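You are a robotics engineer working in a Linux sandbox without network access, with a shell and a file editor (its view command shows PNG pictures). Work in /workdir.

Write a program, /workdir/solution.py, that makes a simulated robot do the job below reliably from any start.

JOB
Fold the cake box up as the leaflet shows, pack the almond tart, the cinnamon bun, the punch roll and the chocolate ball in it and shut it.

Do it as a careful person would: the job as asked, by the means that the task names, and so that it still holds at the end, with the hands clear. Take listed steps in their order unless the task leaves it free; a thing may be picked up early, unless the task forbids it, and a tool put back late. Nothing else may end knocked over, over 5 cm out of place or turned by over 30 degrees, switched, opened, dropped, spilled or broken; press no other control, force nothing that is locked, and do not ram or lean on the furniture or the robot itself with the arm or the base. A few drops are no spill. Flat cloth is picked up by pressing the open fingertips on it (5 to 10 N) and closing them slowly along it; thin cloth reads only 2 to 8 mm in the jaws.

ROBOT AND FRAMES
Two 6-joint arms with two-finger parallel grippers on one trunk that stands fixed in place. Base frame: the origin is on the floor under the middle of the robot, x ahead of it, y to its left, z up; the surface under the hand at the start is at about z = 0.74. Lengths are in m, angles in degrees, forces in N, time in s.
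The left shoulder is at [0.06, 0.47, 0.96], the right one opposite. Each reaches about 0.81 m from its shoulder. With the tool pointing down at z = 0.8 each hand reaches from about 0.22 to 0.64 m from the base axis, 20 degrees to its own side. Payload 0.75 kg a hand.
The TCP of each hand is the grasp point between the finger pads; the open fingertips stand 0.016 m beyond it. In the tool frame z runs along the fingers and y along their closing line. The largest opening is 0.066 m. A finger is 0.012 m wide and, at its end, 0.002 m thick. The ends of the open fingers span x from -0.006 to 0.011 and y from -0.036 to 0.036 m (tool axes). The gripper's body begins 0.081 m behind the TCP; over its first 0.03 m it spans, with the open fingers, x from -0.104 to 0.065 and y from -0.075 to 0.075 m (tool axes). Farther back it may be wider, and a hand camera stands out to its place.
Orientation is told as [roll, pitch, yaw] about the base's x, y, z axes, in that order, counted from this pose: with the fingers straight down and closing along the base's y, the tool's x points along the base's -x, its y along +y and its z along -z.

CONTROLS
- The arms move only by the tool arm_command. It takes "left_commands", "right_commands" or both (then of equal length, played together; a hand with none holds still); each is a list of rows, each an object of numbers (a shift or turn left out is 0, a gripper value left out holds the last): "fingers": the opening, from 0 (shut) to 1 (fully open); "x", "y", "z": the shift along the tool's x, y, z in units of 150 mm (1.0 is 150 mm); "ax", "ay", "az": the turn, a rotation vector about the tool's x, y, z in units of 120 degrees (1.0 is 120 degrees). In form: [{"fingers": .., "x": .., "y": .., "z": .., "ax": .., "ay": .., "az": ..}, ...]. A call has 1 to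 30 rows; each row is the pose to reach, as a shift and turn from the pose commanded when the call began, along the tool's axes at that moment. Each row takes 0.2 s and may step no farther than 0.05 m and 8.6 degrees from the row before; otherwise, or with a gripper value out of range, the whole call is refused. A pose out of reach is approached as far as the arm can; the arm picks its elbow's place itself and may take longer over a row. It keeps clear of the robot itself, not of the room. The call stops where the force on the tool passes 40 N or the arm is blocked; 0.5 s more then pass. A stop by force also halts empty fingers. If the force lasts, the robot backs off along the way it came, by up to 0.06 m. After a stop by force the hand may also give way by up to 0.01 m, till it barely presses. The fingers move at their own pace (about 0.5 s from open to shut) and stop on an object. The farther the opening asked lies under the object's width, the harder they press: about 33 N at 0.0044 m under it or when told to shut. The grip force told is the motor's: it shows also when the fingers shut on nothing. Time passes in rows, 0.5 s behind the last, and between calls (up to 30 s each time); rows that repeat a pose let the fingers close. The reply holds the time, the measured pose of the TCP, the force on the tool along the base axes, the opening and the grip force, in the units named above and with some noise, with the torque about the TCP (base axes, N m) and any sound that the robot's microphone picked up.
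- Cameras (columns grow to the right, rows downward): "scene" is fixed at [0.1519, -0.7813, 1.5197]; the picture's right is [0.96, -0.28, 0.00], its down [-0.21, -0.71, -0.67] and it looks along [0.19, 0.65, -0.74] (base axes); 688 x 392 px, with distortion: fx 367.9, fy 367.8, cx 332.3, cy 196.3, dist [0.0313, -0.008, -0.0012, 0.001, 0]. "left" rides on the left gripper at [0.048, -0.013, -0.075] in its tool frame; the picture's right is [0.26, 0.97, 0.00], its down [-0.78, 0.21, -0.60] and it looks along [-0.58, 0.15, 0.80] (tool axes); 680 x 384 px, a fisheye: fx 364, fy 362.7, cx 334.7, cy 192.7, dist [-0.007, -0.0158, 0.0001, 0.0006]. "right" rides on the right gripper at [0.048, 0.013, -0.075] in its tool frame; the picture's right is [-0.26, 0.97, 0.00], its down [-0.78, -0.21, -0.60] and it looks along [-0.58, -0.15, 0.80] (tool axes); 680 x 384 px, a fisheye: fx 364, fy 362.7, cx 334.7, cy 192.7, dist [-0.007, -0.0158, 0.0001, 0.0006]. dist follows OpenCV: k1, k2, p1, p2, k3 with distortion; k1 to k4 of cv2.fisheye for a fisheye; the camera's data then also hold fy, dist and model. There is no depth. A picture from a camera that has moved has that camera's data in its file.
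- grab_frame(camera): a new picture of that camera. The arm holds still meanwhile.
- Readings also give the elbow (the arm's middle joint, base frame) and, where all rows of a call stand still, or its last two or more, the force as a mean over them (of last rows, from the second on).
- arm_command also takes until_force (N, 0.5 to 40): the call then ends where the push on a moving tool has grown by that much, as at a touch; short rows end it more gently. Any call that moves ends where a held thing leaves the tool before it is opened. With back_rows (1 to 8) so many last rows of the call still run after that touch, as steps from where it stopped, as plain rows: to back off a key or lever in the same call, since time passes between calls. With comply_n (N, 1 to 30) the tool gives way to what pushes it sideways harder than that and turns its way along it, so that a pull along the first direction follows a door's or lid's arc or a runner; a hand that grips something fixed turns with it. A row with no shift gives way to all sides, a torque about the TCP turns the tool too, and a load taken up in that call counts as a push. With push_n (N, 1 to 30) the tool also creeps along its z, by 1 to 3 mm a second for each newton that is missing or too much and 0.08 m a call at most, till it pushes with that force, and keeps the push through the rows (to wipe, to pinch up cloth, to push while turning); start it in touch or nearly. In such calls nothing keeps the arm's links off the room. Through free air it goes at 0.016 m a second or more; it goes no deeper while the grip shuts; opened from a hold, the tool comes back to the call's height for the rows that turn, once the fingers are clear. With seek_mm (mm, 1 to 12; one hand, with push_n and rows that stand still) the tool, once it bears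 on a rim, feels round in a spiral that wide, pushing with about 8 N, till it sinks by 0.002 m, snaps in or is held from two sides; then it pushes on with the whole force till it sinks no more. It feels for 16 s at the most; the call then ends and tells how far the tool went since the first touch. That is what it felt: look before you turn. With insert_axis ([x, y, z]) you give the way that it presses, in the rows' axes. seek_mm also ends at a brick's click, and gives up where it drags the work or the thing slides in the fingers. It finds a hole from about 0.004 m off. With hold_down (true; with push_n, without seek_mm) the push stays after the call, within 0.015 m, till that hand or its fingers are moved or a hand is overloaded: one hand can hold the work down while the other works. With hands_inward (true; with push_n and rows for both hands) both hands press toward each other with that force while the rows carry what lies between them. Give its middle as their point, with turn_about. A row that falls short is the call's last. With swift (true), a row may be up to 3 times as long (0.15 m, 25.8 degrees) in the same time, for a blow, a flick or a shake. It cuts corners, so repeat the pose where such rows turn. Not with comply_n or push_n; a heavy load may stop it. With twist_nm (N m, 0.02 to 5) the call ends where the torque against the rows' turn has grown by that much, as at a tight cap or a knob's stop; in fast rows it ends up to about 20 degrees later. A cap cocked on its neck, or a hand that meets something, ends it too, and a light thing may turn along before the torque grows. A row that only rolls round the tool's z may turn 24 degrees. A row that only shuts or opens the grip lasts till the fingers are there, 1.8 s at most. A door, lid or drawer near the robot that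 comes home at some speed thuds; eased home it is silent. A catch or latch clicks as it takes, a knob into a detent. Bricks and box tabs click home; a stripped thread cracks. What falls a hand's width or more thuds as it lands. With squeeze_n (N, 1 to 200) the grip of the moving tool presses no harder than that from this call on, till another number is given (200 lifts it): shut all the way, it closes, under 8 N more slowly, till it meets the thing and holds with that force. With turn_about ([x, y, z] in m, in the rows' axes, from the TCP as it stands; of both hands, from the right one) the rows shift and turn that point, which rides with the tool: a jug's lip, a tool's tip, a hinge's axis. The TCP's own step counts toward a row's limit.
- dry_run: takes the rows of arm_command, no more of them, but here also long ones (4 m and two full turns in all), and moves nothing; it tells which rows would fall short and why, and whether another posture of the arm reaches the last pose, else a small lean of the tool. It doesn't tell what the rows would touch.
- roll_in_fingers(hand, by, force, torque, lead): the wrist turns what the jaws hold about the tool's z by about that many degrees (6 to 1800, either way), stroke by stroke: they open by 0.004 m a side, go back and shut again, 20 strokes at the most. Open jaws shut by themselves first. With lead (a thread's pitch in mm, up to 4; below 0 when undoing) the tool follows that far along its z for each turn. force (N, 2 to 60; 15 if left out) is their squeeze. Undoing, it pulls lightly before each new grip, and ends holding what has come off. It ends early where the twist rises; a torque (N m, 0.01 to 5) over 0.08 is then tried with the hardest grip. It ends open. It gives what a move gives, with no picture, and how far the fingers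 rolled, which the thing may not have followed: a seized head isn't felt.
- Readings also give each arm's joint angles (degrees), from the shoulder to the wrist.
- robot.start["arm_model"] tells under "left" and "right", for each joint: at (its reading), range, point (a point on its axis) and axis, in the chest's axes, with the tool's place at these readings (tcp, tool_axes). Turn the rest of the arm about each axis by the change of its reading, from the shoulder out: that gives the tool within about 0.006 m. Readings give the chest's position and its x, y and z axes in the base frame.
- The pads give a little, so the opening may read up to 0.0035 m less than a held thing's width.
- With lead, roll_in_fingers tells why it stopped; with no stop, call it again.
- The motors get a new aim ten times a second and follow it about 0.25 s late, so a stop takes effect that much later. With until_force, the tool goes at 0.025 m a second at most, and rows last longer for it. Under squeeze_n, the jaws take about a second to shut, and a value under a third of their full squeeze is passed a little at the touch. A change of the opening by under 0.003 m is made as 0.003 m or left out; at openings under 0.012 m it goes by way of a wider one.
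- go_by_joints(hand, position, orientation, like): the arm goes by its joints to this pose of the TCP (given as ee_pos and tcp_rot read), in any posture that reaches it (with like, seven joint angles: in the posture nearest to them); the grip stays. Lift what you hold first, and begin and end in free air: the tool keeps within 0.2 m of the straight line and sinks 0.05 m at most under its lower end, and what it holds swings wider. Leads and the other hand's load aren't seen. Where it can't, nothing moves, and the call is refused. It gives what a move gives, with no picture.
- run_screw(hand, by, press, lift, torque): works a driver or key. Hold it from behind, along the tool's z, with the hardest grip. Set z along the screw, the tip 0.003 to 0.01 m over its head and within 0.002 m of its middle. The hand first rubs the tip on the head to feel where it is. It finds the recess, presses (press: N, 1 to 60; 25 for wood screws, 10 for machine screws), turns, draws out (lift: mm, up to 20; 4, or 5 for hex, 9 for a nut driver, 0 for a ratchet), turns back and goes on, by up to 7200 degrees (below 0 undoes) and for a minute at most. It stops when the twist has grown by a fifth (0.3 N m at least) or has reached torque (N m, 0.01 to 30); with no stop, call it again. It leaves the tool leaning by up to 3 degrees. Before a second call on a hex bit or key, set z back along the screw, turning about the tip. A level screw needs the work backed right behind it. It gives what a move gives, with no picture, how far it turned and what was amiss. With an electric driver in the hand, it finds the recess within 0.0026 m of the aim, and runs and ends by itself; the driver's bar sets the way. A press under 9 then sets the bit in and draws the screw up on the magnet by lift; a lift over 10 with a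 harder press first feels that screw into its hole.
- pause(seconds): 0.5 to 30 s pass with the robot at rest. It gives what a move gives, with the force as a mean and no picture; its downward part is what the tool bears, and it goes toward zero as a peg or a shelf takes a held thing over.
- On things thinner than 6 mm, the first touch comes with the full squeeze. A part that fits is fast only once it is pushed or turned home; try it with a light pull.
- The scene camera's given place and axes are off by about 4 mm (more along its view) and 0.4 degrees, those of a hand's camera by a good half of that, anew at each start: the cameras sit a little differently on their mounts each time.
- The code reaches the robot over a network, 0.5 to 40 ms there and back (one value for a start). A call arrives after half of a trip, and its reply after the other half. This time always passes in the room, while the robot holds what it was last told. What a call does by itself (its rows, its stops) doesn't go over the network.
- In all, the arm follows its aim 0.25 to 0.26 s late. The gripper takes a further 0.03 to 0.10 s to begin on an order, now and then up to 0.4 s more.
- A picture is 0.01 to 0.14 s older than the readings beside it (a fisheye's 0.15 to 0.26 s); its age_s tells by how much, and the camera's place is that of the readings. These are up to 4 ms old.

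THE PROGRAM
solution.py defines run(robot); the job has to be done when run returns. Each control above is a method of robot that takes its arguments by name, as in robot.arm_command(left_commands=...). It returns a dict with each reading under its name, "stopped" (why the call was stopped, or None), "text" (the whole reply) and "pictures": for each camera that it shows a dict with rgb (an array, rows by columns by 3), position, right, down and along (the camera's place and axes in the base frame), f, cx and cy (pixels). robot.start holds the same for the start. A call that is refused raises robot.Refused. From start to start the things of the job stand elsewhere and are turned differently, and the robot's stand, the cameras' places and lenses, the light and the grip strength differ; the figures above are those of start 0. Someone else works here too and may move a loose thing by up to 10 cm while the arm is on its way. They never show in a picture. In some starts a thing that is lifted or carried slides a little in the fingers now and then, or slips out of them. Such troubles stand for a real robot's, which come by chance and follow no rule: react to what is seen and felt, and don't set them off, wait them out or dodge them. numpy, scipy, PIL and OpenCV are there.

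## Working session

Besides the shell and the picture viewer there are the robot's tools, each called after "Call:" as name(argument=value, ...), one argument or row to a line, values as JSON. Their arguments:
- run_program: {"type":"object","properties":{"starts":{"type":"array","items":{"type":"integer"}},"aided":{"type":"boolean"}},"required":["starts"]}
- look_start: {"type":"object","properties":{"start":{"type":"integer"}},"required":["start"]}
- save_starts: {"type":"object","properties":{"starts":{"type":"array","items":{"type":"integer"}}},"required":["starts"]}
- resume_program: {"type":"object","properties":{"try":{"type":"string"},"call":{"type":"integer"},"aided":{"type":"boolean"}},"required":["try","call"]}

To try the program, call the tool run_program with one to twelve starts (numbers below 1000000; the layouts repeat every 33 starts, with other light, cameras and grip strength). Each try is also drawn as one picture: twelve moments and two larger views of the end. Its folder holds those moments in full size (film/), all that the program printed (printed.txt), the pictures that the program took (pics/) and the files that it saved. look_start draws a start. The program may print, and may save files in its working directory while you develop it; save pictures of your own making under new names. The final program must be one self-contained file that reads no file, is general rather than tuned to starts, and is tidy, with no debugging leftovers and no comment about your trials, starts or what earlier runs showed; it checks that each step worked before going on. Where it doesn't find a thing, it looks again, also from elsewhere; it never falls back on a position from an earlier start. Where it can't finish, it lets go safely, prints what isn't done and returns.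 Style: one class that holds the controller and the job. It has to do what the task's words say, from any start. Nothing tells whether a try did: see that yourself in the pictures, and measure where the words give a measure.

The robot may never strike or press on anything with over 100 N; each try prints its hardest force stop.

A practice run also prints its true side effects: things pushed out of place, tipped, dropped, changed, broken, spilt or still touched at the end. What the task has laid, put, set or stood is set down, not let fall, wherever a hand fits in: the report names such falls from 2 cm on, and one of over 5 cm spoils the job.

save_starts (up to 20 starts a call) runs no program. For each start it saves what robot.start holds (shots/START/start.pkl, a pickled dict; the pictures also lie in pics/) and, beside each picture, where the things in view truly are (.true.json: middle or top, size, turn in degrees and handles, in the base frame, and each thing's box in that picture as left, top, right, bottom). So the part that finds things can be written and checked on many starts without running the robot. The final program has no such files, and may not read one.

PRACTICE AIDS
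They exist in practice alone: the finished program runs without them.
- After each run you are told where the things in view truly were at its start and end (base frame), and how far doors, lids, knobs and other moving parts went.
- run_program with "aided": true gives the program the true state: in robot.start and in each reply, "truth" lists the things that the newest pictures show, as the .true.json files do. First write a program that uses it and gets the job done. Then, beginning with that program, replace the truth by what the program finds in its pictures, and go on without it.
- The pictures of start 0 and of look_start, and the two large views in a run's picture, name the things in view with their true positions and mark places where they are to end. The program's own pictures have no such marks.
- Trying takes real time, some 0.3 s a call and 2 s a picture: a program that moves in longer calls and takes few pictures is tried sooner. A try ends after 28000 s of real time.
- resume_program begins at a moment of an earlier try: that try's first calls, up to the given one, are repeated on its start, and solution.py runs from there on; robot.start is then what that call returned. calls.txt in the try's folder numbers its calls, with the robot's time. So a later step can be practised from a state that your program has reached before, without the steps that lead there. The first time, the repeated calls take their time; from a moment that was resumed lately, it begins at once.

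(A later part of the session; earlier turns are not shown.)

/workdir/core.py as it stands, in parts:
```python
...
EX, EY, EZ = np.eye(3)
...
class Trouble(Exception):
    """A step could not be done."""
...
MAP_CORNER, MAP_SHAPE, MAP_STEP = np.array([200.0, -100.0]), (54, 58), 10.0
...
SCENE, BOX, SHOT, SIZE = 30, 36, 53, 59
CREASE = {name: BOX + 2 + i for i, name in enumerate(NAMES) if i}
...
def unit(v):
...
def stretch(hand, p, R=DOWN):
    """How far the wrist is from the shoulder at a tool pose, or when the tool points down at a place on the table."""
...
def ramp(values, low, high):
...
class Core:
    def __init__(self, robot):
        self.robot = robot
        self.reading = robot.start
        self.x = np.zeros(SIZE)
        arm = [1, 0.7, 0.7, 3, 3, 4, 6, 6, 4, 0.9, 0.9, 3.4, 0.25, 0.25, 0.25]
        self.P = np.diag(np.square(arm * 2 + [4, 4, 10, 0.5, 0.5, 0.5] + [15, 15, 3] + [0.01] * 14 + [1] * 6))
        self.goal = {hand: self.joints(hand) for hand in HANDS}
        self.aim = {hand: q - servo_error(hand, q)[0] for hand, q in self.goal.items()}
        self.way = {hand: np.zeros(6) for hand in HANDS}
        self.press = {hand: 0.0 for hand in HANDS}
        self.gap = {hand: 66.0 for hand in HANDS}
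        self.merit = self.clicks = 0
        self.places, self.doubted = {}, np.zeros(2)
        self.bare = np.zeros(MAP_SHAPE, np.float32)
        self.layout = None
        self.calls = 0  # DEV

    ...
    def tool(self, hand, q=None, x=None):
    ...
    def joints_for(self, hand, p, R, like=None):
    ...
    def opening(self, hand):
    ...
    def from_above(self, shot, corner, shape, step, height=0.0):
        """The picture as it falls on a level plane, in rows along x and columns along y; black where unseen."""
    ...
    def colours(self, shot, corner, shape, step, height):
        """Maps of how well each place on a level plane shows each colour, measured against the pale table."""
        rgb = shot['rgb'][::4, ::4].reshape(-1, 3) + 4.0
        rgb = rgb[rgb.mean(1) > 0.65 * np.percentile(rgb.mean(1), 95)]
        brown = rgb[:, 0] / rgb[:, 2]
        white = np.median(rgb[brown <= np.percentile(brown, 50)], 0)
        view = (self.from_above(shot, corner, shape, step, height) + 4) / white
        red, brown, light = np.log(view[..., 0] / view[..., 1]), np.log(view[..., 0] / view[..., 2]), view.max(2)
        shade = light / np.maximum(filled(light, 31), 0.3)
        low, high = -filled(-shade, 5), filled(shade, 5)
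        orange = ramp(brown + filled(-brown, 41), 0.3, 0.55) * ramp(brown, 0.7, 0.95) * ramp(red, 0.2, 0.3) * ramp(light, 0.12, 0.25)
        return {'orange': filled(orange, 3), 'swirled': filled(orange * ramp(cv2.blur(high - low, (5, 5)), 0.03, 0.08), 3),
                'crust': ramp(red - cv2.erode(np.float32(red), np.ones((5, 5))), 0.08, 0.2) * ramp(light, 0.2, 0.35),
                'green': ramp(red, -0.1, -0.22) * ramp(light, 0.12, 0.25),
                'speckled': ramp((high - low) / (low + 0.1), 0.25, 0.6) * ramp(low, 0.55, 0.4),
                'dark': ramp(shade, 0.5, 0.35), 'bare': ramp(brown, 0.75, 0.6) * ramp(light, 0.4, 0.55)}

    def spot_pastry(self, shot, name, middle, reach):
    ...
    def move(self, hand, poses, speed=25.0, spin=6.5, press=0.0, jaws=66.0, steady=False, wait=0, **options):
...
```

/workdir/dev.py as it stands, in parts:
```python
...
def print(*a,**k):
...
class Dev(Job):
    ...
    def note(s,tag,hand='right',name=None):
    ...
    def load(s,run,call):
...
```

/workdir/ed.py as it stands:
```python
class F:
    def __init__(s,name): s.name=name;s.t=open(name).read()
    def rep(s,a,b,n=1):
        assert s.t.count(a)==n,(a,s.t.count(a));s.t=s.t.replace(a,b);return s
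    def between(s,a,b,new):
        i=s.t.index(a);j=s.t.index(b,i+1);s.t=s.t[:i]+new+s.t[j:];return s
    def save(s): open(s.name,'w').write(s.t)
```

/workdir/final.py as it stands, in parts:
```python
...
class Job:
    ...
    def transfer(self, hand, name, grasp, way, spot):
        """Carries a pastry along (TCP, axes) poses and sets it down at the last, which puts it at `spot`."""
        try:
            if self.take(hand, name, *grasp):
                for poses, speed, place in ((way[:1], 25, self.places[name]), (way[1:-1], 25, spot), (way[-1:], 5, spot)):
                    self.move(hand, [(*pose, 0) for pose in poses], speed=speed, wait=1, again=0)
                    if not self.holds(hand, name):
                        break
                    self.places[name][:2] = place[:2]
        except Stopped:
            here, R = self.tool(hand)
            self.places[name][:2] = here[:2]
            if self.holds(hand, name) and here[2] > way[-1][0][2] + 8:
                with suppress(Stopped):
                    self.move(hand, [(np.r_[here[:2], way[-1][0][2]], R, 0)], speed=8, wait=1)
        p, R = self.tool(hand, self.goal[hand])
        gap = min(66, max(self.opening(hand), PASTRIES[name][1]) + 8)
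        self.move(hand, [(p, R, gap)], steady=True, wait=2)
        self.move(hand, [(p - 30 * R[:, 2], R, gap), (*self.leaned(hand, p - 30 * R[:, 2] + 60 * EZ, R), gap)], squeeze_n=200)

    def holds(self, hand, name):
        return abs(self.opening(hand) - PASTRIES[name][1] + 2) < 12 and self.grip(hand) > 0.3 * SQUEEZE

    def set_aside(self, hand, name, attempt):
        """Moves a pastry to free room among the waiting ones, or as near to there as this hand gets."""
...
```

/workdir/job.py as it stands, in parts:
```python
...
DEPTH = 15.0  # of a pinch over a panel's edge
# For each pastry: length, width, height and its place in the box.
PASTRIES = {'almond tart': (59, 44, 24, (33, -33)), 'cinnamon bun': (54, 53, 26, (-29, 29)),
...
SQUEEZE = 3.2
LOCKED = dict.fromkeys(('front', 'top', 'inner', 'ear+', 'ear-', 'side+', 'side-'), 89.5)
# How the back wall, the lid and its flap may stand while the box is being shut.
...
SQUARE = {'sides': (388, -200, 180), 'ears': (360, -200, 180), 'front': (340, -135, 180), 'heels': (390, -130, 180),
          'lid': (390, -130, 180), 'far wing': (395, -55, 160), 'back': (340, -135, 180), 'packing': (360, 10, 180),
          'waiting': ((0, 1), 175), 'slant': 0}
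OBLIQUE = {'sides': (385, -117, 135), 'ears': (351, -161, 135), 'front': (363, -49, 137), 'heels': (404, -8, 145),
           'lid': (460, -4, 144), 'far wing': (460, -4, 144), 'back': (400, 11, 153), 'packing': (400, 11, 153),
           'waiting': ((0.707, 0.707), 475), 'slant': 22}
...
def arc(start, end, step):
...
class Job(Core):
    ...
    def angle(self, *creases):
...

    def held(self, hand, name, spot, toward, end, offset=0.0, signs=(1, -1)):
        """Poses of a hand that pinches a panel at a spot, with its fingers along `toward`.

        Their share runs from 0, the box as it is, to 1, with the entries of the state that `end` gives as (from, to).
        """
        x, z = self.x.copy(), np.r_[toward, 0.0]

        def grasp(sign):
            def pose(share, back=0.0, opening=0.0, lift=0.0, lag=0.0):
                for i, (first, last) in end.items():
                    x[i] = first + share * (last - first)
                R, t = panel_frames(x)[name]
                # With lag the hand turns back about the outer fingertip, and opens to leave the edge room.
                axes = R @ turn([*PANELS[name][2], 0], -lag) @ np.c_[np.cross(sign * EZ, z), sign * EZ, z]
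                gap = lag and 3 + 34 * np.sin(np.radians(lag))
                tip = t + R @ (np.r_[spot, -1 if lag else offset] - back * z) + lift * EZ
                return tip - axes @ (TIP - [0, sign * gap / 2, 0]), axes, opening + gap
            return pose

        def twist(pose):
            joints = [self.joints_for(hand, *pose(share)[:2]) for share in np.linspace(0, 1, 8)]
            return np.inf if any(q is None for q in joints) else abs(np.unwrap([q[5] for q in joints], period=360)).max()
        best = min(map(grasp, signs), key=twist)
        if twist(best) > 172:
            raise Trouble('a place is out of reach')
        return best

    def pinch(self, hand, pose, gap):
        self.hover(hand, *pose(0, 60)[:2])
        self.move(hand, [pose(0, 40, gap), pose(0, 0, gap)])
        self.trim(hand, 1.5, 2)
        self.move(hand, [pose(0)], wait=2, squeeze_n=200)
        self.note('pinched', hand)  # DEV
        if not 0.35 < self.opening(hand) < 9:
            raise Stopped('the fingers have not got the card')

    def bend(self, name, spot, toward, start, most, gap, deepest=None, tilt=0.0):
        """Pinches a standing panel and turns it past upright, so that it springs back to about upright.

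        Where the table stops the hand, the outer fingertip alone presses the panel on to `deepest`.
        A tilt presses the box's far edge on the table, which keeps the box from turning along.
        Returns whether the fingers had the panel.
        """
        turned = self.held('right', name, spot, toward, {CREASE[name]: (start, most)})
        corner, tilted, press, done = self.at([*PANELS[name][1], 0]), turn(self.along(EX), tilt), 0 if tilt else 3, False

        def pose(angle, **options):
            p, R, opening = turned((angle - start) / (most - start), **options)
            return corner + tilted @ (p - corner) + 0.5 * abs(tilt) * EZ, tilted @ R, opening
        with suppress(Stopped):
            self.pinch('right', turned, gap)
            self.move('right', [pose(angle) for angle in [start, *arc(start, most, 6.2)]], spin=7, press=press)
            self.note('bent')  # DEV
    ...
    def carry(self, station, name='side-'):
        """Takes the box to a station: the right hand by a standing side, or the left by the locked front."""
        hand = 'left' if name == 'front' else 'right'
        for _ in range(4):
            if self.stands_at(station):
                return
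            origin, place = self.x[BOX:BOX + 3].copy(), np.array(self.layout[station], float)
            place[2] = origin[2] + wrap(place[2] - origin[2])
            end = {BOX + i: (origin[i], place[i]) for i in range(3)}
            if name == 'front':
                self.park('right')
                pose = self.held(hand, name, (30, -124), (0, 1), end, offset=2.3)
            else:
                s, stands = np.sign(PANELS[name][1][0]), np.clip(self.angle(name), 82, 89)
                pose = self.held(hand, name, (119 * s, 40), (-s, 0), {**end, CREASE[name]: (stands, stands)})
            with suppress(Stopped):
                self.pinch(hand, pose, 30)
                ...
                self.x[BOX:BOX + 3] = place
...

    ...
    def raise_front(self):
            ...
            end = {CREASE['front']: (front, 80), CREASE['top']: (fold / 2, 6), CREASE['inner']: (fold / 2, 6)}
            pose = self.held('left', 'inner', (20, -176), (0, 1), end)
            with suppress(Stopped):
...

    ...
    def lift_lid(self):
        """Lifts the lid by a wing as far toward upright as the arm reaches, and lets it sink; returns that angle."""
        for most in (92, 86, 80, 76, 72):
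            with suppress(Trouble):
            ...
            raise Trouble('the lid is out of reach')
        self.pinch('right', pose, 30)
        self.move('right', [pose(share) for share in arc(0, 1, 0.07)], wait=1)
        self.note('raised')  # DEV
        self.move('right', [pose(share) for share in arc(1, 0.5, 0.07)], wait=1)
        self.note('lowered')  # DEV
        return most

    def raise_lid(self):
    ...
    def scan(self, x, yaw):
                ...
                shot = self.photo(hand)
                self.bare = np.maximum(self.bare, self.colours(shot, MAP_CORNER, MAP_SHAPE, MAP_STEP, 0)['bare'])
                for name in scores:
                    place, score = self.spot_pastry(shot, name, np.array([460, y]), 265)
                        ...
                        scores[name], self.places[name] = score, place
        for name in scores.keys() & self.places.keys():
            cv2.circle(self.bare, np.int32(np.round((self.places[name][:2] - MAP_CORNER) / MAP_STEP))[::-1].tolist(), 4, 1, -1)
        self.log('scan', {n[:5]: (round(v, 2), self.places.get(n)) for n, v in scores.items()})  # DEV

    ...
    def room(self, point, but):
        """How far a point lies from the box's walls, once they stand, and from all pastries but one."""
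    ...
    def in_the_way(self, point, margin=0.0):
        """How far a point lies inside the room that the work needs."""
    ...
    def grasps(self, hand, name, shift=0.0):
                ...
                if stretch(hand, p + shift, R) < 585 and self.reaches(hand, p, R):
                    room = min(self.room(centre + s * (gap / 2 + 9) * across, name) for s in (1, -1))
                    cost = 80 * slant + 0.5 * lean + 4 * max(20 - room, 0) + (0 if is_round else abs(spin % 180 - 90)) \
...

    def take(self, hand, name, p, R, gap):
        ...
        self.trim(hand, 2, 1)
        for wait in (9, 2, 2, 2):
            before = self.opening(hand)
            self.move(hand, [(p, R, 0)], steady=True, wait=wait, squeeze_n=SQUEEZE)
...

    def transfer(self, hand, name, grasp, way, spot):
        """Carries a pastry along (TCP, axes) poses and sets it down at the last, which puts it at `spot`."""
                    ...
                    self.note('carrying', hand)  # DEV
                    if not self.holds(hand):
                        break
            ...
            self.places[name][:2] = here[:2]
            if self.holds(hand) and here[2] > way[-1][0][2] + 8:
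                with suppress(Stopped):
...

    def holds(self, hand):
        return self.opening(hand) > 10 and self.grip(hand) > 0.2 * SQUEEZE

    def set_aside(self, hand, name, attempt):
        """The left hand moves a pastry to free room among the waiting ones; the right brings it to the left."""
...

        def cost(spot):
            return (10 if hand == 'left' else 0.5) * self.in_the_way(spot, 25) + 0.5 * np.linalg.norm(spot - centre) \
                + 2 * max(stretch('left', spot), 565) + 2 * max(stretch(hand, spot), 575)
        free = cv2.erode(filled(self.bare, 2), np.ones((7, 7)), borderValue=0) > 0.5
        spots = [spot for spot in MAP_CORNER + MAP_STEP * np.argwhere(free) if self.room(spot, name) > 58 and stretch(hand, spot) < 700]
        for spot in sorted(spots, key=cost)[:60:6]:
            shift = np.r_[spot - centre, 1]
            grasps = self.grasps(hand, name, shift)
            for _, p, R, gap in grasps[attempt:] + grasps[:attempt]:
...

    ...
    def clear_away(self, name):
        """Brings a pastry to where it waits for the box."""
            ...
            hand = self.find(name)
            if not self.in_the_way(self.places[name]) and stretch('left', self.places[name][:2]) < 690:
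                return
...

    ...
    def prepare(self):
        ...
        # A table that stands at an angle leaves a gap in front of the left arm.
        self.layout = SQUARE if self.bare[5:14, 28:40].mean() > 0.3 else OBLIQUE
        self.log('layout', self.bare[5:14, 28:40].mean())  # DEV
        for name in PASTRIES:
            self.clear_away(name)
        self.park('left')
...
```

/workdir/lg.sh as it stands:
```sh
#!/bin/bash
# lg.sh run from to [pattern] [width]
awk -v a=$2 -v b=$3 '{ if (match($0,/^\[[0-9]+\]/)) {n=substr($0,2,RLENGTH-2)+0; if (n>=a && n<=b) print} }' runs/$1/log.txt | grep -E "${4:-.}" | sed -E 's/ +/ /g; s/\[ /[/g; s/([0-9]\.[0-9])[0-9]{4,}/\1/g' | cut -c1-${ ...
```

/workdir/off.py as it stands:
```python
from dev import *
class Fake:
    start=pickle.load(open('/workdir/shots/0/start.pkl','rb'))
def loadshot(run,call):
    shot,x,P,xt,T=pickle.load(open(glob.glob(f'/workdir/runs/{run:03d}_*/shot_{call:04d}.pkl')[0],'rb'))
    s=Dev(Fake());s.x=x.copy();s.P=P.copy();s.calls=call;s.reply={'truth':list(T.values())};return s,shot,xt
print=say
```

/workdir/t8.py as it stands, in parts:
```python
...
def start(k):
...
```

Call:
run_program(
  starts=[29],
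  aided=true,
)

```text
start 29: the program ran to its end; ended at 123 s after 93 calls; force stops 0; side effects: none; picture: runs/090_start29/film.png
truly, at the start (base frame, m): cake box middle [0.393, -0.247, 0.741], turned -138.0 degrees; almond tart middle [0.36, 0.287, 0.752], turned 19.0 degrees; cake box inside top [0.394, -0.248, 0.742], turned -138.0 degrees; cinnamon bun middle [0.499, 0.107, 0.753], turned -168.0 degrees; punch roll middle [0.389, 0.065, 0.752], turned 123.0 degrees; chocolate ball middle [0.328, 0.191, 0.756], turned -5.0 degrees; cake box left front ear middle [0.398, -0.089, 0.741], turned to -0.0 degrees (shut 90.0, open 0.0); cake box wall top middle [0.298, -0.141, 0.741], turned to -0.0 degrees (shut 90.0, open 0.0); cake box inner wall middle [0.28, -0.12, 0.741], turned to -0.0 degrees (shut 90.0, open 0.0); cake box front wall middle [0.317, -0.162, 0.741], turned to -0.0 degrees (shut 90.0, open 0.0); cake box left side middle [0.475, -0.173, 0.741], turned to -0.0 degrees (shut 90.0, open 0.0); cake box right front ear middle [0.236, -0.235, 0.741], turned to -0.0 degrees (shut 90.0, open 0.0); cake box right side middle [0.312, -0.32, 0.741], turned to -0.0 degrees (shut 90.0, open 0.0); cake box left back ear middle [0.549, -0.257, 0.741], turned to 0.0 degrees (shut 90.0, open 0.0); cake box back wall middle [0.469, -0.331, 0.741], turned to -0.0 degrees (shut 90.0, open 0.0); cake box right back ear middle [0.387, -0.403, 0.741], turned to 0.0 degrees (shut 90.0, open 0.0)
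truly, at the end (base frame, m): cake box middle [0.393, -0.247, 0.741], turned -138.0 degrees; almond tart middle [0.36, 0.287, 0.752], turned 19.0 degrees; cake box inside top [0.394, -0.248, 0.742], turned -138.0 degrees; cinnamon bun middle [0.499, 0.107, 0.753], turned -168.0 degrees; punch roll middle [0.395, 0.06, 0.753], turned 124.0 degrees; chocolate ball middle [0.328, 0.191, 0.756], turned -5.0 degrees; cake box right side middle [0.312, -0.32, 0.741], turned to -0.0 degrees (shut 90.0, open 0.0); cake box right back ear middle [0.387, -0.403, 0.741], turned to 0.0 degrees (shut 90.0, open 0.0); cake box right front ear middle [0.236, -0.235, 0.741], turned to -0.0 degrees (shut 90.0, open 0.0); cake box back wall middle [0.469, -0.331, 0.741], turned to -0.0 degrees (shut 90.0, open 0.0); cake box right lid wing middle [0.47, -0.482, 0.741], turned to 0.0 degrees (shut 90.0, open 0.0); cake box front wall middle [0.317, -0.162, 0.741], turned to -0.0 degrees (shut 90.0, open 0.0); cake box lid middle [0.542, -0.412, 0.741], turned to 0.0 degrees (shut 90.0, open 0.0); cake box wall top middle [0.298, -0.141, 0.741], turned to -0.0 degrees (shut 90.0, open 0.0); cake box inner wall middle [0.28, -0.12, 0.741], turned to -0.0 degrees (shut 90.0, open 0.0); cake box left side middle [0.475, -0.173, 0.741], turned to -0.0 degrees (shut 90.0, open 0.0)
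truly, parts that move: cake box left front ear turns from 90 (shut) to 0 (open) degrees: -0 at the start, -0 to -0 on the way, -0 at the end; cake box wall top turns from 90 (shut) to 0 (open) degrees: -0 at the start, -0 to -0 on the way, -0 at the end; cake box inner wall turns from 90 (shut) to 0 (open) degrees: -0 at the start, -0 to -0 on the way, -0 at the end; cake box front wall turns from 90 (shut) to 0 (open) degrees: -0 at the start, -0 to -0 on the way, -0 at the end; cake box left side turns from 90 (shut) to 0 (open) degrees: -0 at the start, -0 to -0 on the way, -0 at the end; cake box right front ear turns from 90 (shut) to 0 (open) degrees: -0 at the start, -0 to -0 on the way, -0 at the end; cake box right side turns from 90 (shut) to 0 (open) degrees: -0 at the start, -0 to -0 on the way, -0 at the end; cake box left back ear turns from 90 (shut) to 0 (open) degrees: 0 at the start, 0 to 0 on the way, 0 at the end
punch 1.0 22.4/1.0 22.4/1.1 up 22.4/1.1 ([0.389, 0.064, 0.794], [0.068, 0.025, 0.025])
punch 1.0 20.4/3.5 20.4/2.4 up 20.4/2.5 ([0.391, 0.063, 0.794], [0.068, 0.025, 0.025])
punch 1.0 23.6/0.6 23.6/0.7 up 19.4/2.6 ([0.392, 0.064, 0.794], [0.068, 0.025, 0.025])
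punch 1.0 17.6/3.6 17.6/3.3 up 17.6/3.3 ([0.394, 0.061, 0.793], [0.068, 0.025, 0.025])
punch 1.0 20.0/1.1 20.0/1.1 up 20.0/1.3 ([0.395, 0.061, 0.792], [0.068, 0.025, 0.025])
```

```bash
cd /workdir && python3 - <<'E'
from ed import F
f=F('job.py')
f.between("# For each pastry: length","LOCKED =","""# For each pastry: length, width, height, its place in the box and the squeeze (N) that holds it without a dent.
PASTRIES = {'almond tart': (59, 44, 24, (33, -33), 2), 'cinnamon bun': (54, 53, 26, (-29, 29), 2),
            'punch roll': (68, 25, 25, (37, 37), 1), 'chocolate ball': (39, 38, 32, (-38, -38), 2.5)}
""")
f.between("        for wait in (9, 2, 2, 2):\n","    def transfer","""        for wait in (9, 2, 2, 2, 2, 2):
            before = self.opening(hand)
            self.move(hand, [(p, R, 0)], wait=wait, squeeze_n=PASTRIES[name][4])
            self.note('gripped', hand)  # DEV
            if before - self.opening(hand) < 1:
                if before < PASTRIES[name][1] + 2:
                    break
                # Fingertips that drag on the table stop the jaws early.
                p = p + 2 * EZ
        return self.holds(hand, name)

""")
f.rep("if not self.holds(hand):","if not self.holds(hand, name):").rep("if self.holds(hand) and","if self.holds(hand, name) and")
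f.between("    def holds(self, hand):","    def set_aside","""    def holds(self, hand, name):
        return self.opening(hand) > 0.55 * PASTRIES[name][1]

""")
f.save()
E
ls runs | awk -F_ '$1>=77' | tr '\n' ' '; du -sh runs; df -h . | tail -1; python3 t23.py
```

```text
077_start0 077_start1 077_start4 077_start5 077_start6 077_start9 078_start11 078_start12 078_start13 078_start14 078_start15 078_start16 078_start17 078_start18 078_start19 078_start20 078_start7 078_start8 079_start11 080_start11 081_start11 082_start18 083_start10 083_start21 083_start22 083_start24 083_start25 083_start26 083_start27 083_start28 083_start29 083_start31 083_start32 084_start19 084_start29 085_start2 085_start23 085_start3 085_start30 086_start29 087_start24 087_start29 088_start19 088_start29 089_start24 089_start29 090_start29 6.1G	runs
/dev/vda        252G  7.6G   74G  10% /
```

View /workdir/v.jpg

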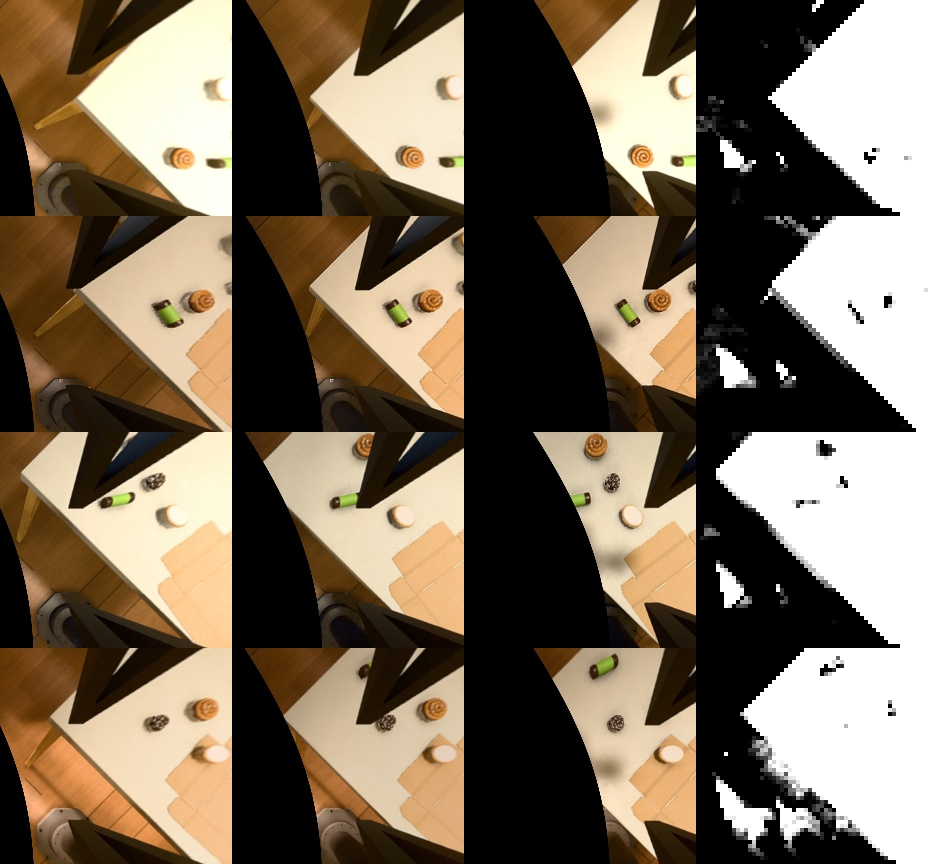

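```bash
cd /workdir && cat > t25.py <<'E'
from off import *
import sys
def pale(s,shot):
    rgb=shot['rgb'][::4,::4].reshape(-1,3)+4.0
    white=np.median(rgb[rgb[:,2]>=np.percentile(rgb[:,2],92)],0)
    view=(s.from_above(shot,MAP_CORNER,MAP_SHAPE,MAP_STEP)+4)/white
    return (view[...,2]>0.6)&(view[...,0]<1.25*view[...,2])
tiles=[]
for d in sorted(glob.glob('runs/077_*')+glob.glob('runs/078_*')+glob.glob('runs/083_*')+glob.glob('runs/085_*'),key=lambda d:int(d.split('start')[1])):
    ims=[];m=np.zeros(MAP_SHAPE,bool)
    for f in sorted(glob.glob(d+'/shot_00[0-6]*.pkl')):
        shot,x,P,xt,T=pickle.load(open(f,'rb'));s=Dev(Fake());s.x=x
        if shot['name']=='scene' or len(x)!=59: continue
        p,R=s.tool(shot['name'],shot['joints'])
        if p[2]<985: continue
        ims.append(s.from_above(shot,MAP_CORNER,(162,174),10/3))
        m|=pale(s,shot)
    if not ims: continue
    im=np.ascontiguousarray(np.max(ims,0).astype(np.uint8)[...,::-1])
    mm=cv2.morphologyEx(np.uint8(m),cv2.MORPH_OPEN,np.ones((3,3)))
    c=max(cv2.findContours(mm,cv2.RETR_EXTERNAL,cv2.CHAIN_APPROX_SIMPLE)[0],key=cv2.contourArea)
    big=cv2.resize(np.uint8(m),None,fx=3,fy=3,interpolation=0)>0;im[big]=im[big]*[1,0.8,0.6]
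    cv2.polylines(im,[cv2.convexHull(c)*3],True,(0,0,255),1)
    im=np.ascontiguousarray(im[::-1,::-1]);cv2.putText(im,d.split('start')[1],(2,14),0,0.5,(0,255,0),2);tiles.append(im)
while len(tiles)%7: tiles.append(tiles[0]*0)
cv2.imwrite('v.jpg',np.vstack([np.hstack(tiles[i:i+7]) for i in range(0,len(tiles),7)]))
E
python3 t25.py
```

```text
(no output)
```

View /workdir/v.jpg

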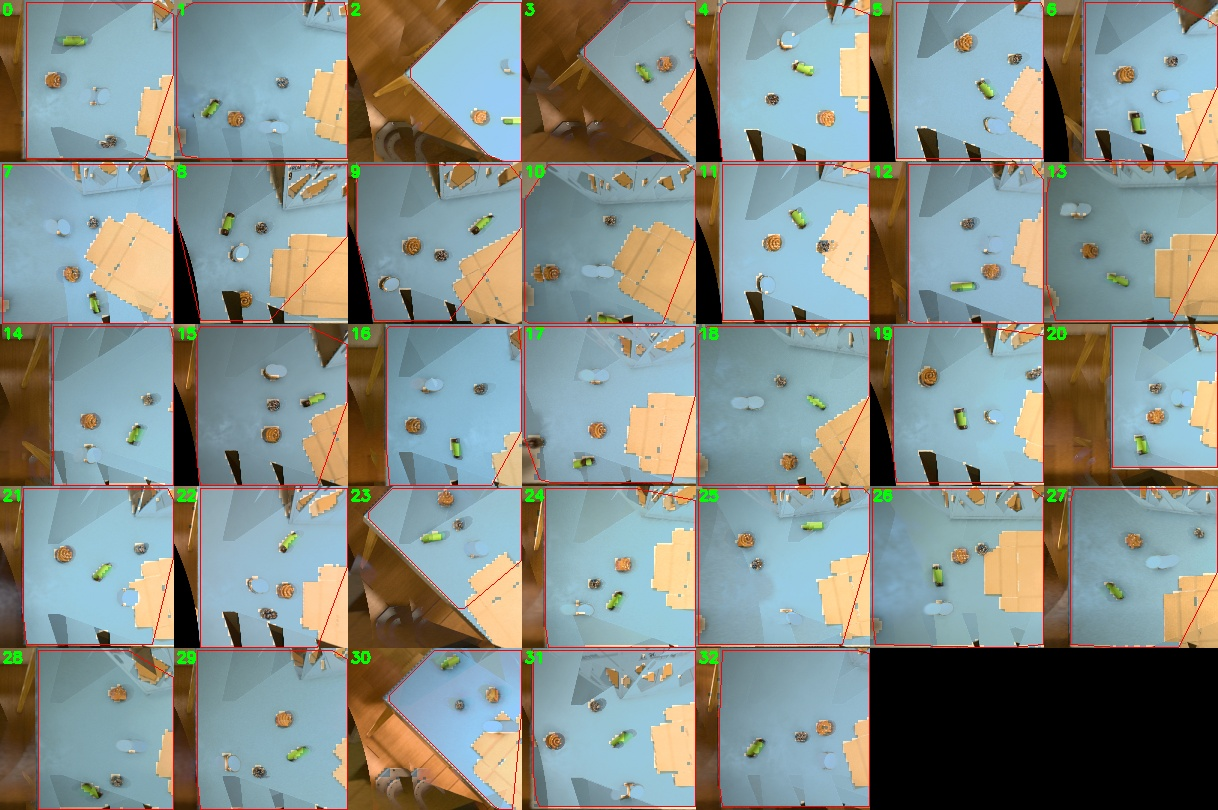

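```bash
cd /workdir && python3 - <<'E'
from ed import F
c=F('core.py')
c.rep("""                'dark': ramp(shade, 0.5, 0.35), 'bare': ramp(brown, 0.75, 0.6) * ramp(light, 0.4, 0.55)}
""","""                'dark': ramp(shade, 0.5, 0.35)}

    def map_table(self, shot):
        \"\"\"Adds what a picture shows of the pale table to its outline.\"\"\"
        rgb = shot['rgb'][::4, ::4].reshape(-1, 3) + 4.0
        white = np.median(rgb[rgb[:, 2] >= np.percentile(rgb[:, 2], 92)], 0)
        view = (self.from_above(shot, MAP_CORNER, MAP_SHAPE, MAP_STEP) + 4) / white
        self.pale |= (view[..., 2] > 0.6) & (view[..., 0] < 1.25 * view[..., 2])
        patches = cv2.findContours(cv2.morphologyEx(self.pale, cv2.MORPH_OPEN, np.ones((3, 3))), cv2.RETR_EXTERNAL, cv2.CHAIN_APPROX_SIMPLE)[0]
        if patches:
            points = MAP_CORNER + MAP_STEP * max(patches, key=cv2.contourArea)[:, 0, ::-1]
            self.table = cv2.convexHull(np.float32(np.vstack([points, self.x[BOX:BOX + 2]])))

    def on_table(self, point):
        \"\"\"How far a point lies inside the table's edge.\"\"\"
        return cv2.pointPolygonTest(self.table, np.float32(point[:2]), True)
""")
c.rep("        self.bare = np.zeros(MAP_SHAPE, np.float32)\n","        self.pale, self.table = np.zeros(MAP_SHAPE, np.uint8), np.zeros((1, 2), np.float32)\n")
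c.save()
f=F('job.py')
f.rep("                self.bare = np.maximum(self.bare, self.colours(shot, MAP_CORNER, MAP_SHAPE, MAP_STEP, 0)['bare'])\n","                self.map_table(shot)\n")
f.between("        for name in scores.keys() & self.places.keys():","        self.log('scan'","")
f.between("        self.layout = SQUARE if self.bare","        for name in PASTRIES:\n            self.clear_away","""        self.layout = SQUARE if self.on_table((290, 200)) > -25 else OBLIQUE
        self.log('layout', self.on_table((290, 200)))  # DEV
""")
f.between("        def cost(spot):","            shift = np.r_[spot - centre, 1]","""        def cost(spot):
            return (10 if hand == 'left' else 0.5) * self.in_the_way(spot, 15) + 0.5 * np.linalg.norm(spot - centre) \\
                + max(stretch('left', spot), 530) + 2 * max(stretch(hand, spot), 575) \\
                - 3 * min(self.room(spot, name), 58) - 4 * min(self.on_table(spot), 40)
        spots = [spot for spot in MAP_CORNER + MAP_STEP * np.argwhere(np.ones(MAP_SHAPE))
                 if self.on_table(spot) > 24 and self.room(spot, name) > PASTRIES[name][0] / 2 + 10 and stretch(hand, spot) < 700]
        for spot in sorted(spots, key=cost)[:40:4]:
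""")
f.rep("room = min(self.room(centre + s * (gap / 2 + 9) * across, name) for s in (1, -1))","room = min(self.room(at + s * (gap / 2 + 9) * across, name) for s in (1, -1) for at in (centre, centre + shift))")
f.rep("if not self.in_the_way(self.places[name]) and","if not self.in_the_way(self.places[name], -15 * (attempt > 0)) and")
f.save()
E
./lg.sh 085_start23 405 430 . 230; grep -E "aside|scan|TROUBLE|layout" runs/085_start30/log.txt runs/085_start3/log.txt | cut -c1-260
```

```text
[405] again: tips [-69.6 -3. 26.6] [-70.5 -3. 27.4] op 1.2 g 19.6 F [-2. 7. 4.] | box [370.3 -109. 132.9] 2 side+ 84 side- 129 ear+ -11 ear- -13 heel+ -12 heel- -14
[411] see right 1.00 box [384.6 -118. 133.3] err [5.6 1. 0.4] {'side-': (84, 84), 'ear-': (-14, -13), 'heel-': (-9, -14)} [188.0, 254.0, 246.0]
[416] pinched: tips [-88.5 34.6 36.9] [-89.7 34.6 36.8] op 1.2 g 19.9 F [-1. -2. -0.] | box [380.6 -120.1 133.3] 0 side+ 84 side- 84 ear- -13 heel+ -12 heel- -14
[417] carried: tips [-88.9 34.7 35.8] [-90.1 34.7 35.7] op 1.2 g 19.9 F [0. -1. 4.] | box [346.4 -162.5 134.3] 0 side+ 84 side- 84 ear- -13 heel+ -12 heel- -14
[422] see right 0.93 box [351.8 -161.6 134.6] err [5.4 1. 0.3] {'heel-': (-9, -14)} 
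[425] see right 0.97 box [351.3 -161. 134.6] err [4.9 1.5 0.3] {'ear+': (-11, -11)} [261.2, 261.2]
runs/085_start30/log.txt:[50] scan {'almon': (0.55, None), 'cinna': (0.77, array([574.7,  -6.6,   0. ])), 'punch': (0.9, array([678.9, 127.8, -60.4])), 'choco': (0.94, array([544.5, 100.3,   0. ]))}
runs/085_start30/log.txt:[50] layout 0.47991455
runs/085_start30/log.txt:[67] scan {'almon': (0.58, array([469. , -24.1,  88.7]))}
runs/085_start30/log.txt:[81] aside almond tart left [468.7 -26.7] [470. 200.] [-0.2  0.2 -1. ] 62.44646053013487
runs/085_start30/log.txt:[119] aside cinnamon bun right [574.5  -9.6] [370.  10.] [-0.5 -0.1 -0.8] 66
runs/085_start30/log.txt:[156] aside cinnamon bun left [365.8  16.2] [560. 210.] [ 0.  0. -1.] 66
runs/085_start30/log.txt:[186] aside punch roll left [679.1 128.3] [590. 300.] [-0.5  0.3 -0.8] 35.81334170483461
runs/085_start30/log.txt:[224] aside chocolate ball left [542.9 101. ] [310. 350.] [-0.2 -0.  -1. ] 60.0
runs/085_start30/log.txt:[276] scan {'choco': (0.55, None)}
runs/085_start30/log.txt:[293] scan {'choco': (0.55, None)}
runs/085_start30/log.txt:[310] scan {'choco': (0.55, None)}
runs/085_start30/log.txt:TROUBLE the chocolate ball is not found
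runs/085_start3/log.txt:[50] scan {'almon': (0.61, array([658.8, -95.6,  43.7])), 'cinna': (0.9, array([518.2,   0.1,   0. ])), 'punch': (0.96, array([490.3,  73.7,  35. ])), 'choco': (0.81, array([558.4, -99.9,   0. ]))}
runs/085_start3/log.txt:[50] layout 0.043713782
runs/085_start3/log.txt:[62] aside almond tart right [658.8 -96.4] [380.  10.] [-0.6 -0.1 -0.8] 66
runs/085_start3/log.txt:[92] aside almond tart left [376.9  12.7] [530. 180.] [ 0.  0. -1.] 66
runs/085_start3/log.txt:[131] aside cinnamon bun left [518.7  -0.5] [620. 190.] [-0.4  0.  -0.9] 66
runs/085_start3/log.txt:[166] aside punch roll left [491.2  73.7] [600. 110.] [ 0.1  0.3 -1. ] 38.44403079574306
runs/085_start3/log.txt:[197] aside punch roll left [490.2  72.5] [600. 110.] [ 0.1  0.3 -1. ] 38.5778773495973
runs/085_start3/log.txt:[224] aside punch roll left [490.3  73.2] [600. 110.] [-0.1 -0.3 -0.9] 36.12994733696491
runs/085_start3/log.txt:[252] aside punch roll left [488.3  73.7] [600. 110.] [-0.1 -0.3 -0.9] 36.223346532899654
runs/085_start3/log.txt:[280] aside punch roll left [488.4  73.6] [600. 110.] [ 0.2  0.2 -1. ] 41.88905145576589
runs/085_start3/log.txt:[307] aside punch roll left [488.8  74.1] [600. 110.] [-0.3 -0.2 -0.9] 46.1557087528885
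runs/085_start3/log.txt:TROUBLE the punch roll stays in the way
```

```bash
cd /workdir && python3 - <<'E'
import pickle
s=pickle.load(open('shots/0/start.pkl','rb'))
m=s['arm_model']['right']
print([j.get('range') for j in (m['joints'] if 'joints' in m else m.values()) if isinstance(j,dict)])
E
./lg.sh 085_start3 160 230 'gripped|carrying|STOP|pastry' 200 | sed -E 's/\| box.*//'
```

```text
[]
[170] pastry punch roll left 0.96 [488.9 71.3 35. ] err [-3.1 2.3 180. ] 0
[173] STOP stopped in row 10 (left hand): the held thing left the tool; the commanded pose is now the measured one: tips [31.2 -303.1 13.2] [50.3 -308. 6.8] op 20.7 g 0.5 F [1. -1. 2.] 
[174] gripped: tips [31.1 -303. 13.1] [50.5 -307.9 6.6] op 21.1 g 0.2 F [3. -1. 3.] 
[175] gripped: tips [31.1 -303. 13.1] [50.5 -307.9 6.6] op 21.1 g 0.7 F [2. 0. 2.] 
[176] STOP stopped in row 3 (left hand): the held thing left the tool; the commanded pose is now the measured one: tips [33.3 -302.3 11.5] [49.9 -306.5 6.1] op 18.0 g 0.0 F [-2. 0. -0.] 
[177] gripped: tips [32.2 -302.7 11.8] [48.8 -307. 6.3] op 18.0 g 0.1 F [-3. -0. 1.] 
[178] gripped: tips [32.2 -302.7 11.8] [48.8 -307. 6.3] op 18.0 g 0.1 F [-4. -1. 2.] 
[179] STOP stopped in row 3 (left hand): the held thing left the tool; the commanded pose is now the measured one: tips [34.9 -302.9 11.4] [48.4 -306.3 7. ] op 14.6 g 0.1 F [2. 0. 1.] 
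[180] gripped: tips [33.5 -303.3 12.1] [46.9 -306.8 7.6] op 14.6 g 0.1 F [-1. -1. 2.] 
[186] pastry punch roll left 0.70 [490.2 72.5 32.3] err [-0.8 4.5 179.3] 10
[201] pastry punch roll left 0.68 [488.9 70.8 33.4] err [-2.1 2.8 180.4] 10
[203] gripped: tips [32.2 -302.3 12.9] [49.9 -307.5 7. ] op 19.4 g 0.2 F [2. 0. 2.] 
[204] gripped: tips [32.2 -302.3 12.9] [49.9 -307.5 7. ] op 19.4 g 0.1 F [2. 0. 2.] 
[205] gripped: tips [35.1 -302.4 12. ] [50.4 -306.9 7. ] op 16.7 g 0.3 F [9. -0. 2.] 
[206] gripped: tips [35.1 -302.4 12. ] [50.4 -306.9 7. ] op 16.7 g 0.1 F [9. -1. 2.] 
[207] gripped: tips [35.4 -302.4 11.9] [50. -306.7 7.1] op 16.0 g 0.2 F [9. -1. 3.] 
[213] pastry punch roll left 0.70 [490.3 73.2 30.5] err [-0.7 5.2 179.5] 10
[228] pastry punch roll left 0.67 [491.2 72.7 29.7] err [0.2 4.7 178.7] 10
```

```bash
cd /workdir && python3 - <<'E'
import pickle
s=pickle.load(open('shots/0/start.pkl','rb'))
print(str(s['arm_model']['right'])[:1500])
E
```

```text
{'at': [54.78, 29.58, 0.0, 65.6, 0.01, 86.22, 54.47], 'range': [[-175.0, 175.0], [-104.0, 70.0], [0.0, 0.0], [2.0, 178.0], [-175.0, 175.0], [-105.0, 126.0], [-175.0, 175.0]], 'point': [[0.06, -0.47, -0.0481], [0.06, -0.47, 0.0], [0.06, -0.47, 0.0], [0.1753, -0.3067, 0.2315], [0.2901, -0.144, 0.2134], [0.3476, -0.0626, 0.2044], [0.3461, -0.0647, 0.0997]], 'axis': [[0.0, 0.0, 1.0], [-0.817, 0.5767, 0.0], [0.0, 0.0, 0.0], [-0.817, 0.5767, 0.0], [0.5743, 0.8136, -0.0904], [-0.817, 0.5767, 0.0002], [-0.0143, -0.0199, -0.9997]], 'slides': [False, False, False, False, False, False, False], 'tcp': [0.3448, -0.0666, 0.0047], 'tool_axes': [[-0.9999, -0.0045, 0.0136], [-0.0048, 0.9998, -0.0198], [-0.0135, -0.0199, -0.9997]]}
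```

```bash
cd /workdir && python3 - <<'E'
from ed import F
f=F('job.py')
f.rep("""        Their share runs from 0, the box as it is, to 1, with the entries of the state that `end` gives as (from, to).
        \"\"\"
        x, z = self.x.copy(), np.r_[toward, 0.0]

        def grasp(sign):
""","""        Their share runs from 0 to 1, over the entries of the state that one of `ends` gives as (from, to).
        Returns the poses for the first of these that the arm can follow, and that one.
        \"\"\"
        x, z = self.x.copy(), np.r_[toward, 0.0]

        def grasp(sign, end):
""")
f.rep("def held(self, hand, name, spot, toward, end, offset=0.0, signs=(1, -1)):","def held(self, hand, name, spot, toward, ends, offset=0.0, signs=(1, -1)):")
f.between("        best = min(map(grasp, signs), key=twist)","    def pinch","""        for end in ends:
            best = min((grasp(sign, end) for sign in signs), key=twist)
            if twist(best) < 172:
                return best, end
        raise Trouble('a place is out of reach')

""")
f.rep("""            joints = [self.joints_for(hand, *pose(share)[:2]) for share in np.linspace(0, 1, 8)]
            return np.inf if any(q is None for q in joints) else abs(np.unwrap([q[5] for q in joints], period=360)).max()
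""","""            poses = [pose(share)[:2] for share in np.linspace(0, 1, 8)]
            joints = [self.joints_for(hand, p, R) for p, R in poses]
            if any(q is None for q in joints) or stretch(hand, *poses[-1]) > 597:
                return np.inf
            return abs(np.unwrap([q[5] for q in joints], period=360)).max()
""")
f.rep("""        turned = self.held('right', name, spot, toward, {CREASE[name]: (start, most)})
""","""        turned, end = self.held('right', name, spot, toward, [{CREASE[name]: (start + later, most)} for later in (0, 6, 12, 18)])
        start = end[CREASE[name]][0]
""")
f.rep("pose = self.held(hand, name, (30, -124), (0, 1), end, offset=2.3)","pose, _ = self.held(hand, name, (30, -124), (0, 1), [end], offset=2.3)")
f.rep("pose = self.held(hand, name, (119 * s, 40), (-s, 0), {**end, CREASE[name]: (stands, stands)})","pose, _ = self.held(hand, name, (119 * s, 40), (-s, 0), [{**end, CREASE[name]: (stands, stands)}])")
f.rep("pose = self.held('left', 'inner', (20, -176), (0, 1), end)","pose, _ = self.held('left', 'inner', (20, -176), (0, 1), [end])")
f.between("        for most in (92, 86, 80, 76, 72):","        self.pinch('right', pose, 30)\n        self.move('right', [pose(share) for share in arc(0, 1, 0.07)]","""        ends = [{CREASE['back']: (self.angle('back'), most)} for most in (92, 86, 80, 76, 72)]
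        pose, end = self.held('right', 'wing-', (-109, 232), unit([1, -1]), ends, signs=(-1,))
""")
f.rep("        self.note('lowered')  # DEV\n        return most\n","        self.note('lowered')  # DEV\n        return end[CREASE['back']][1]\n")
f.rep("""        for name in PASTRIES:
            self.clear_away(name)""","""        # The long pastries go first and get the nearest places, since they leave the hand least freedom.
        for name in sorted(PASTRIES, key=lambda name: PASTRIES[name][1] - PASTRIES[name][0]):
            self.clear_away(name)""")
f.save()
E
cp devsol.py solution.py; cat devsol.py; python3 -c "import dev"
```

```text
import sys;sys.path.insert(0,'/workdir')
from dev import *
def run(robot):
    Dev(robot).play()
```

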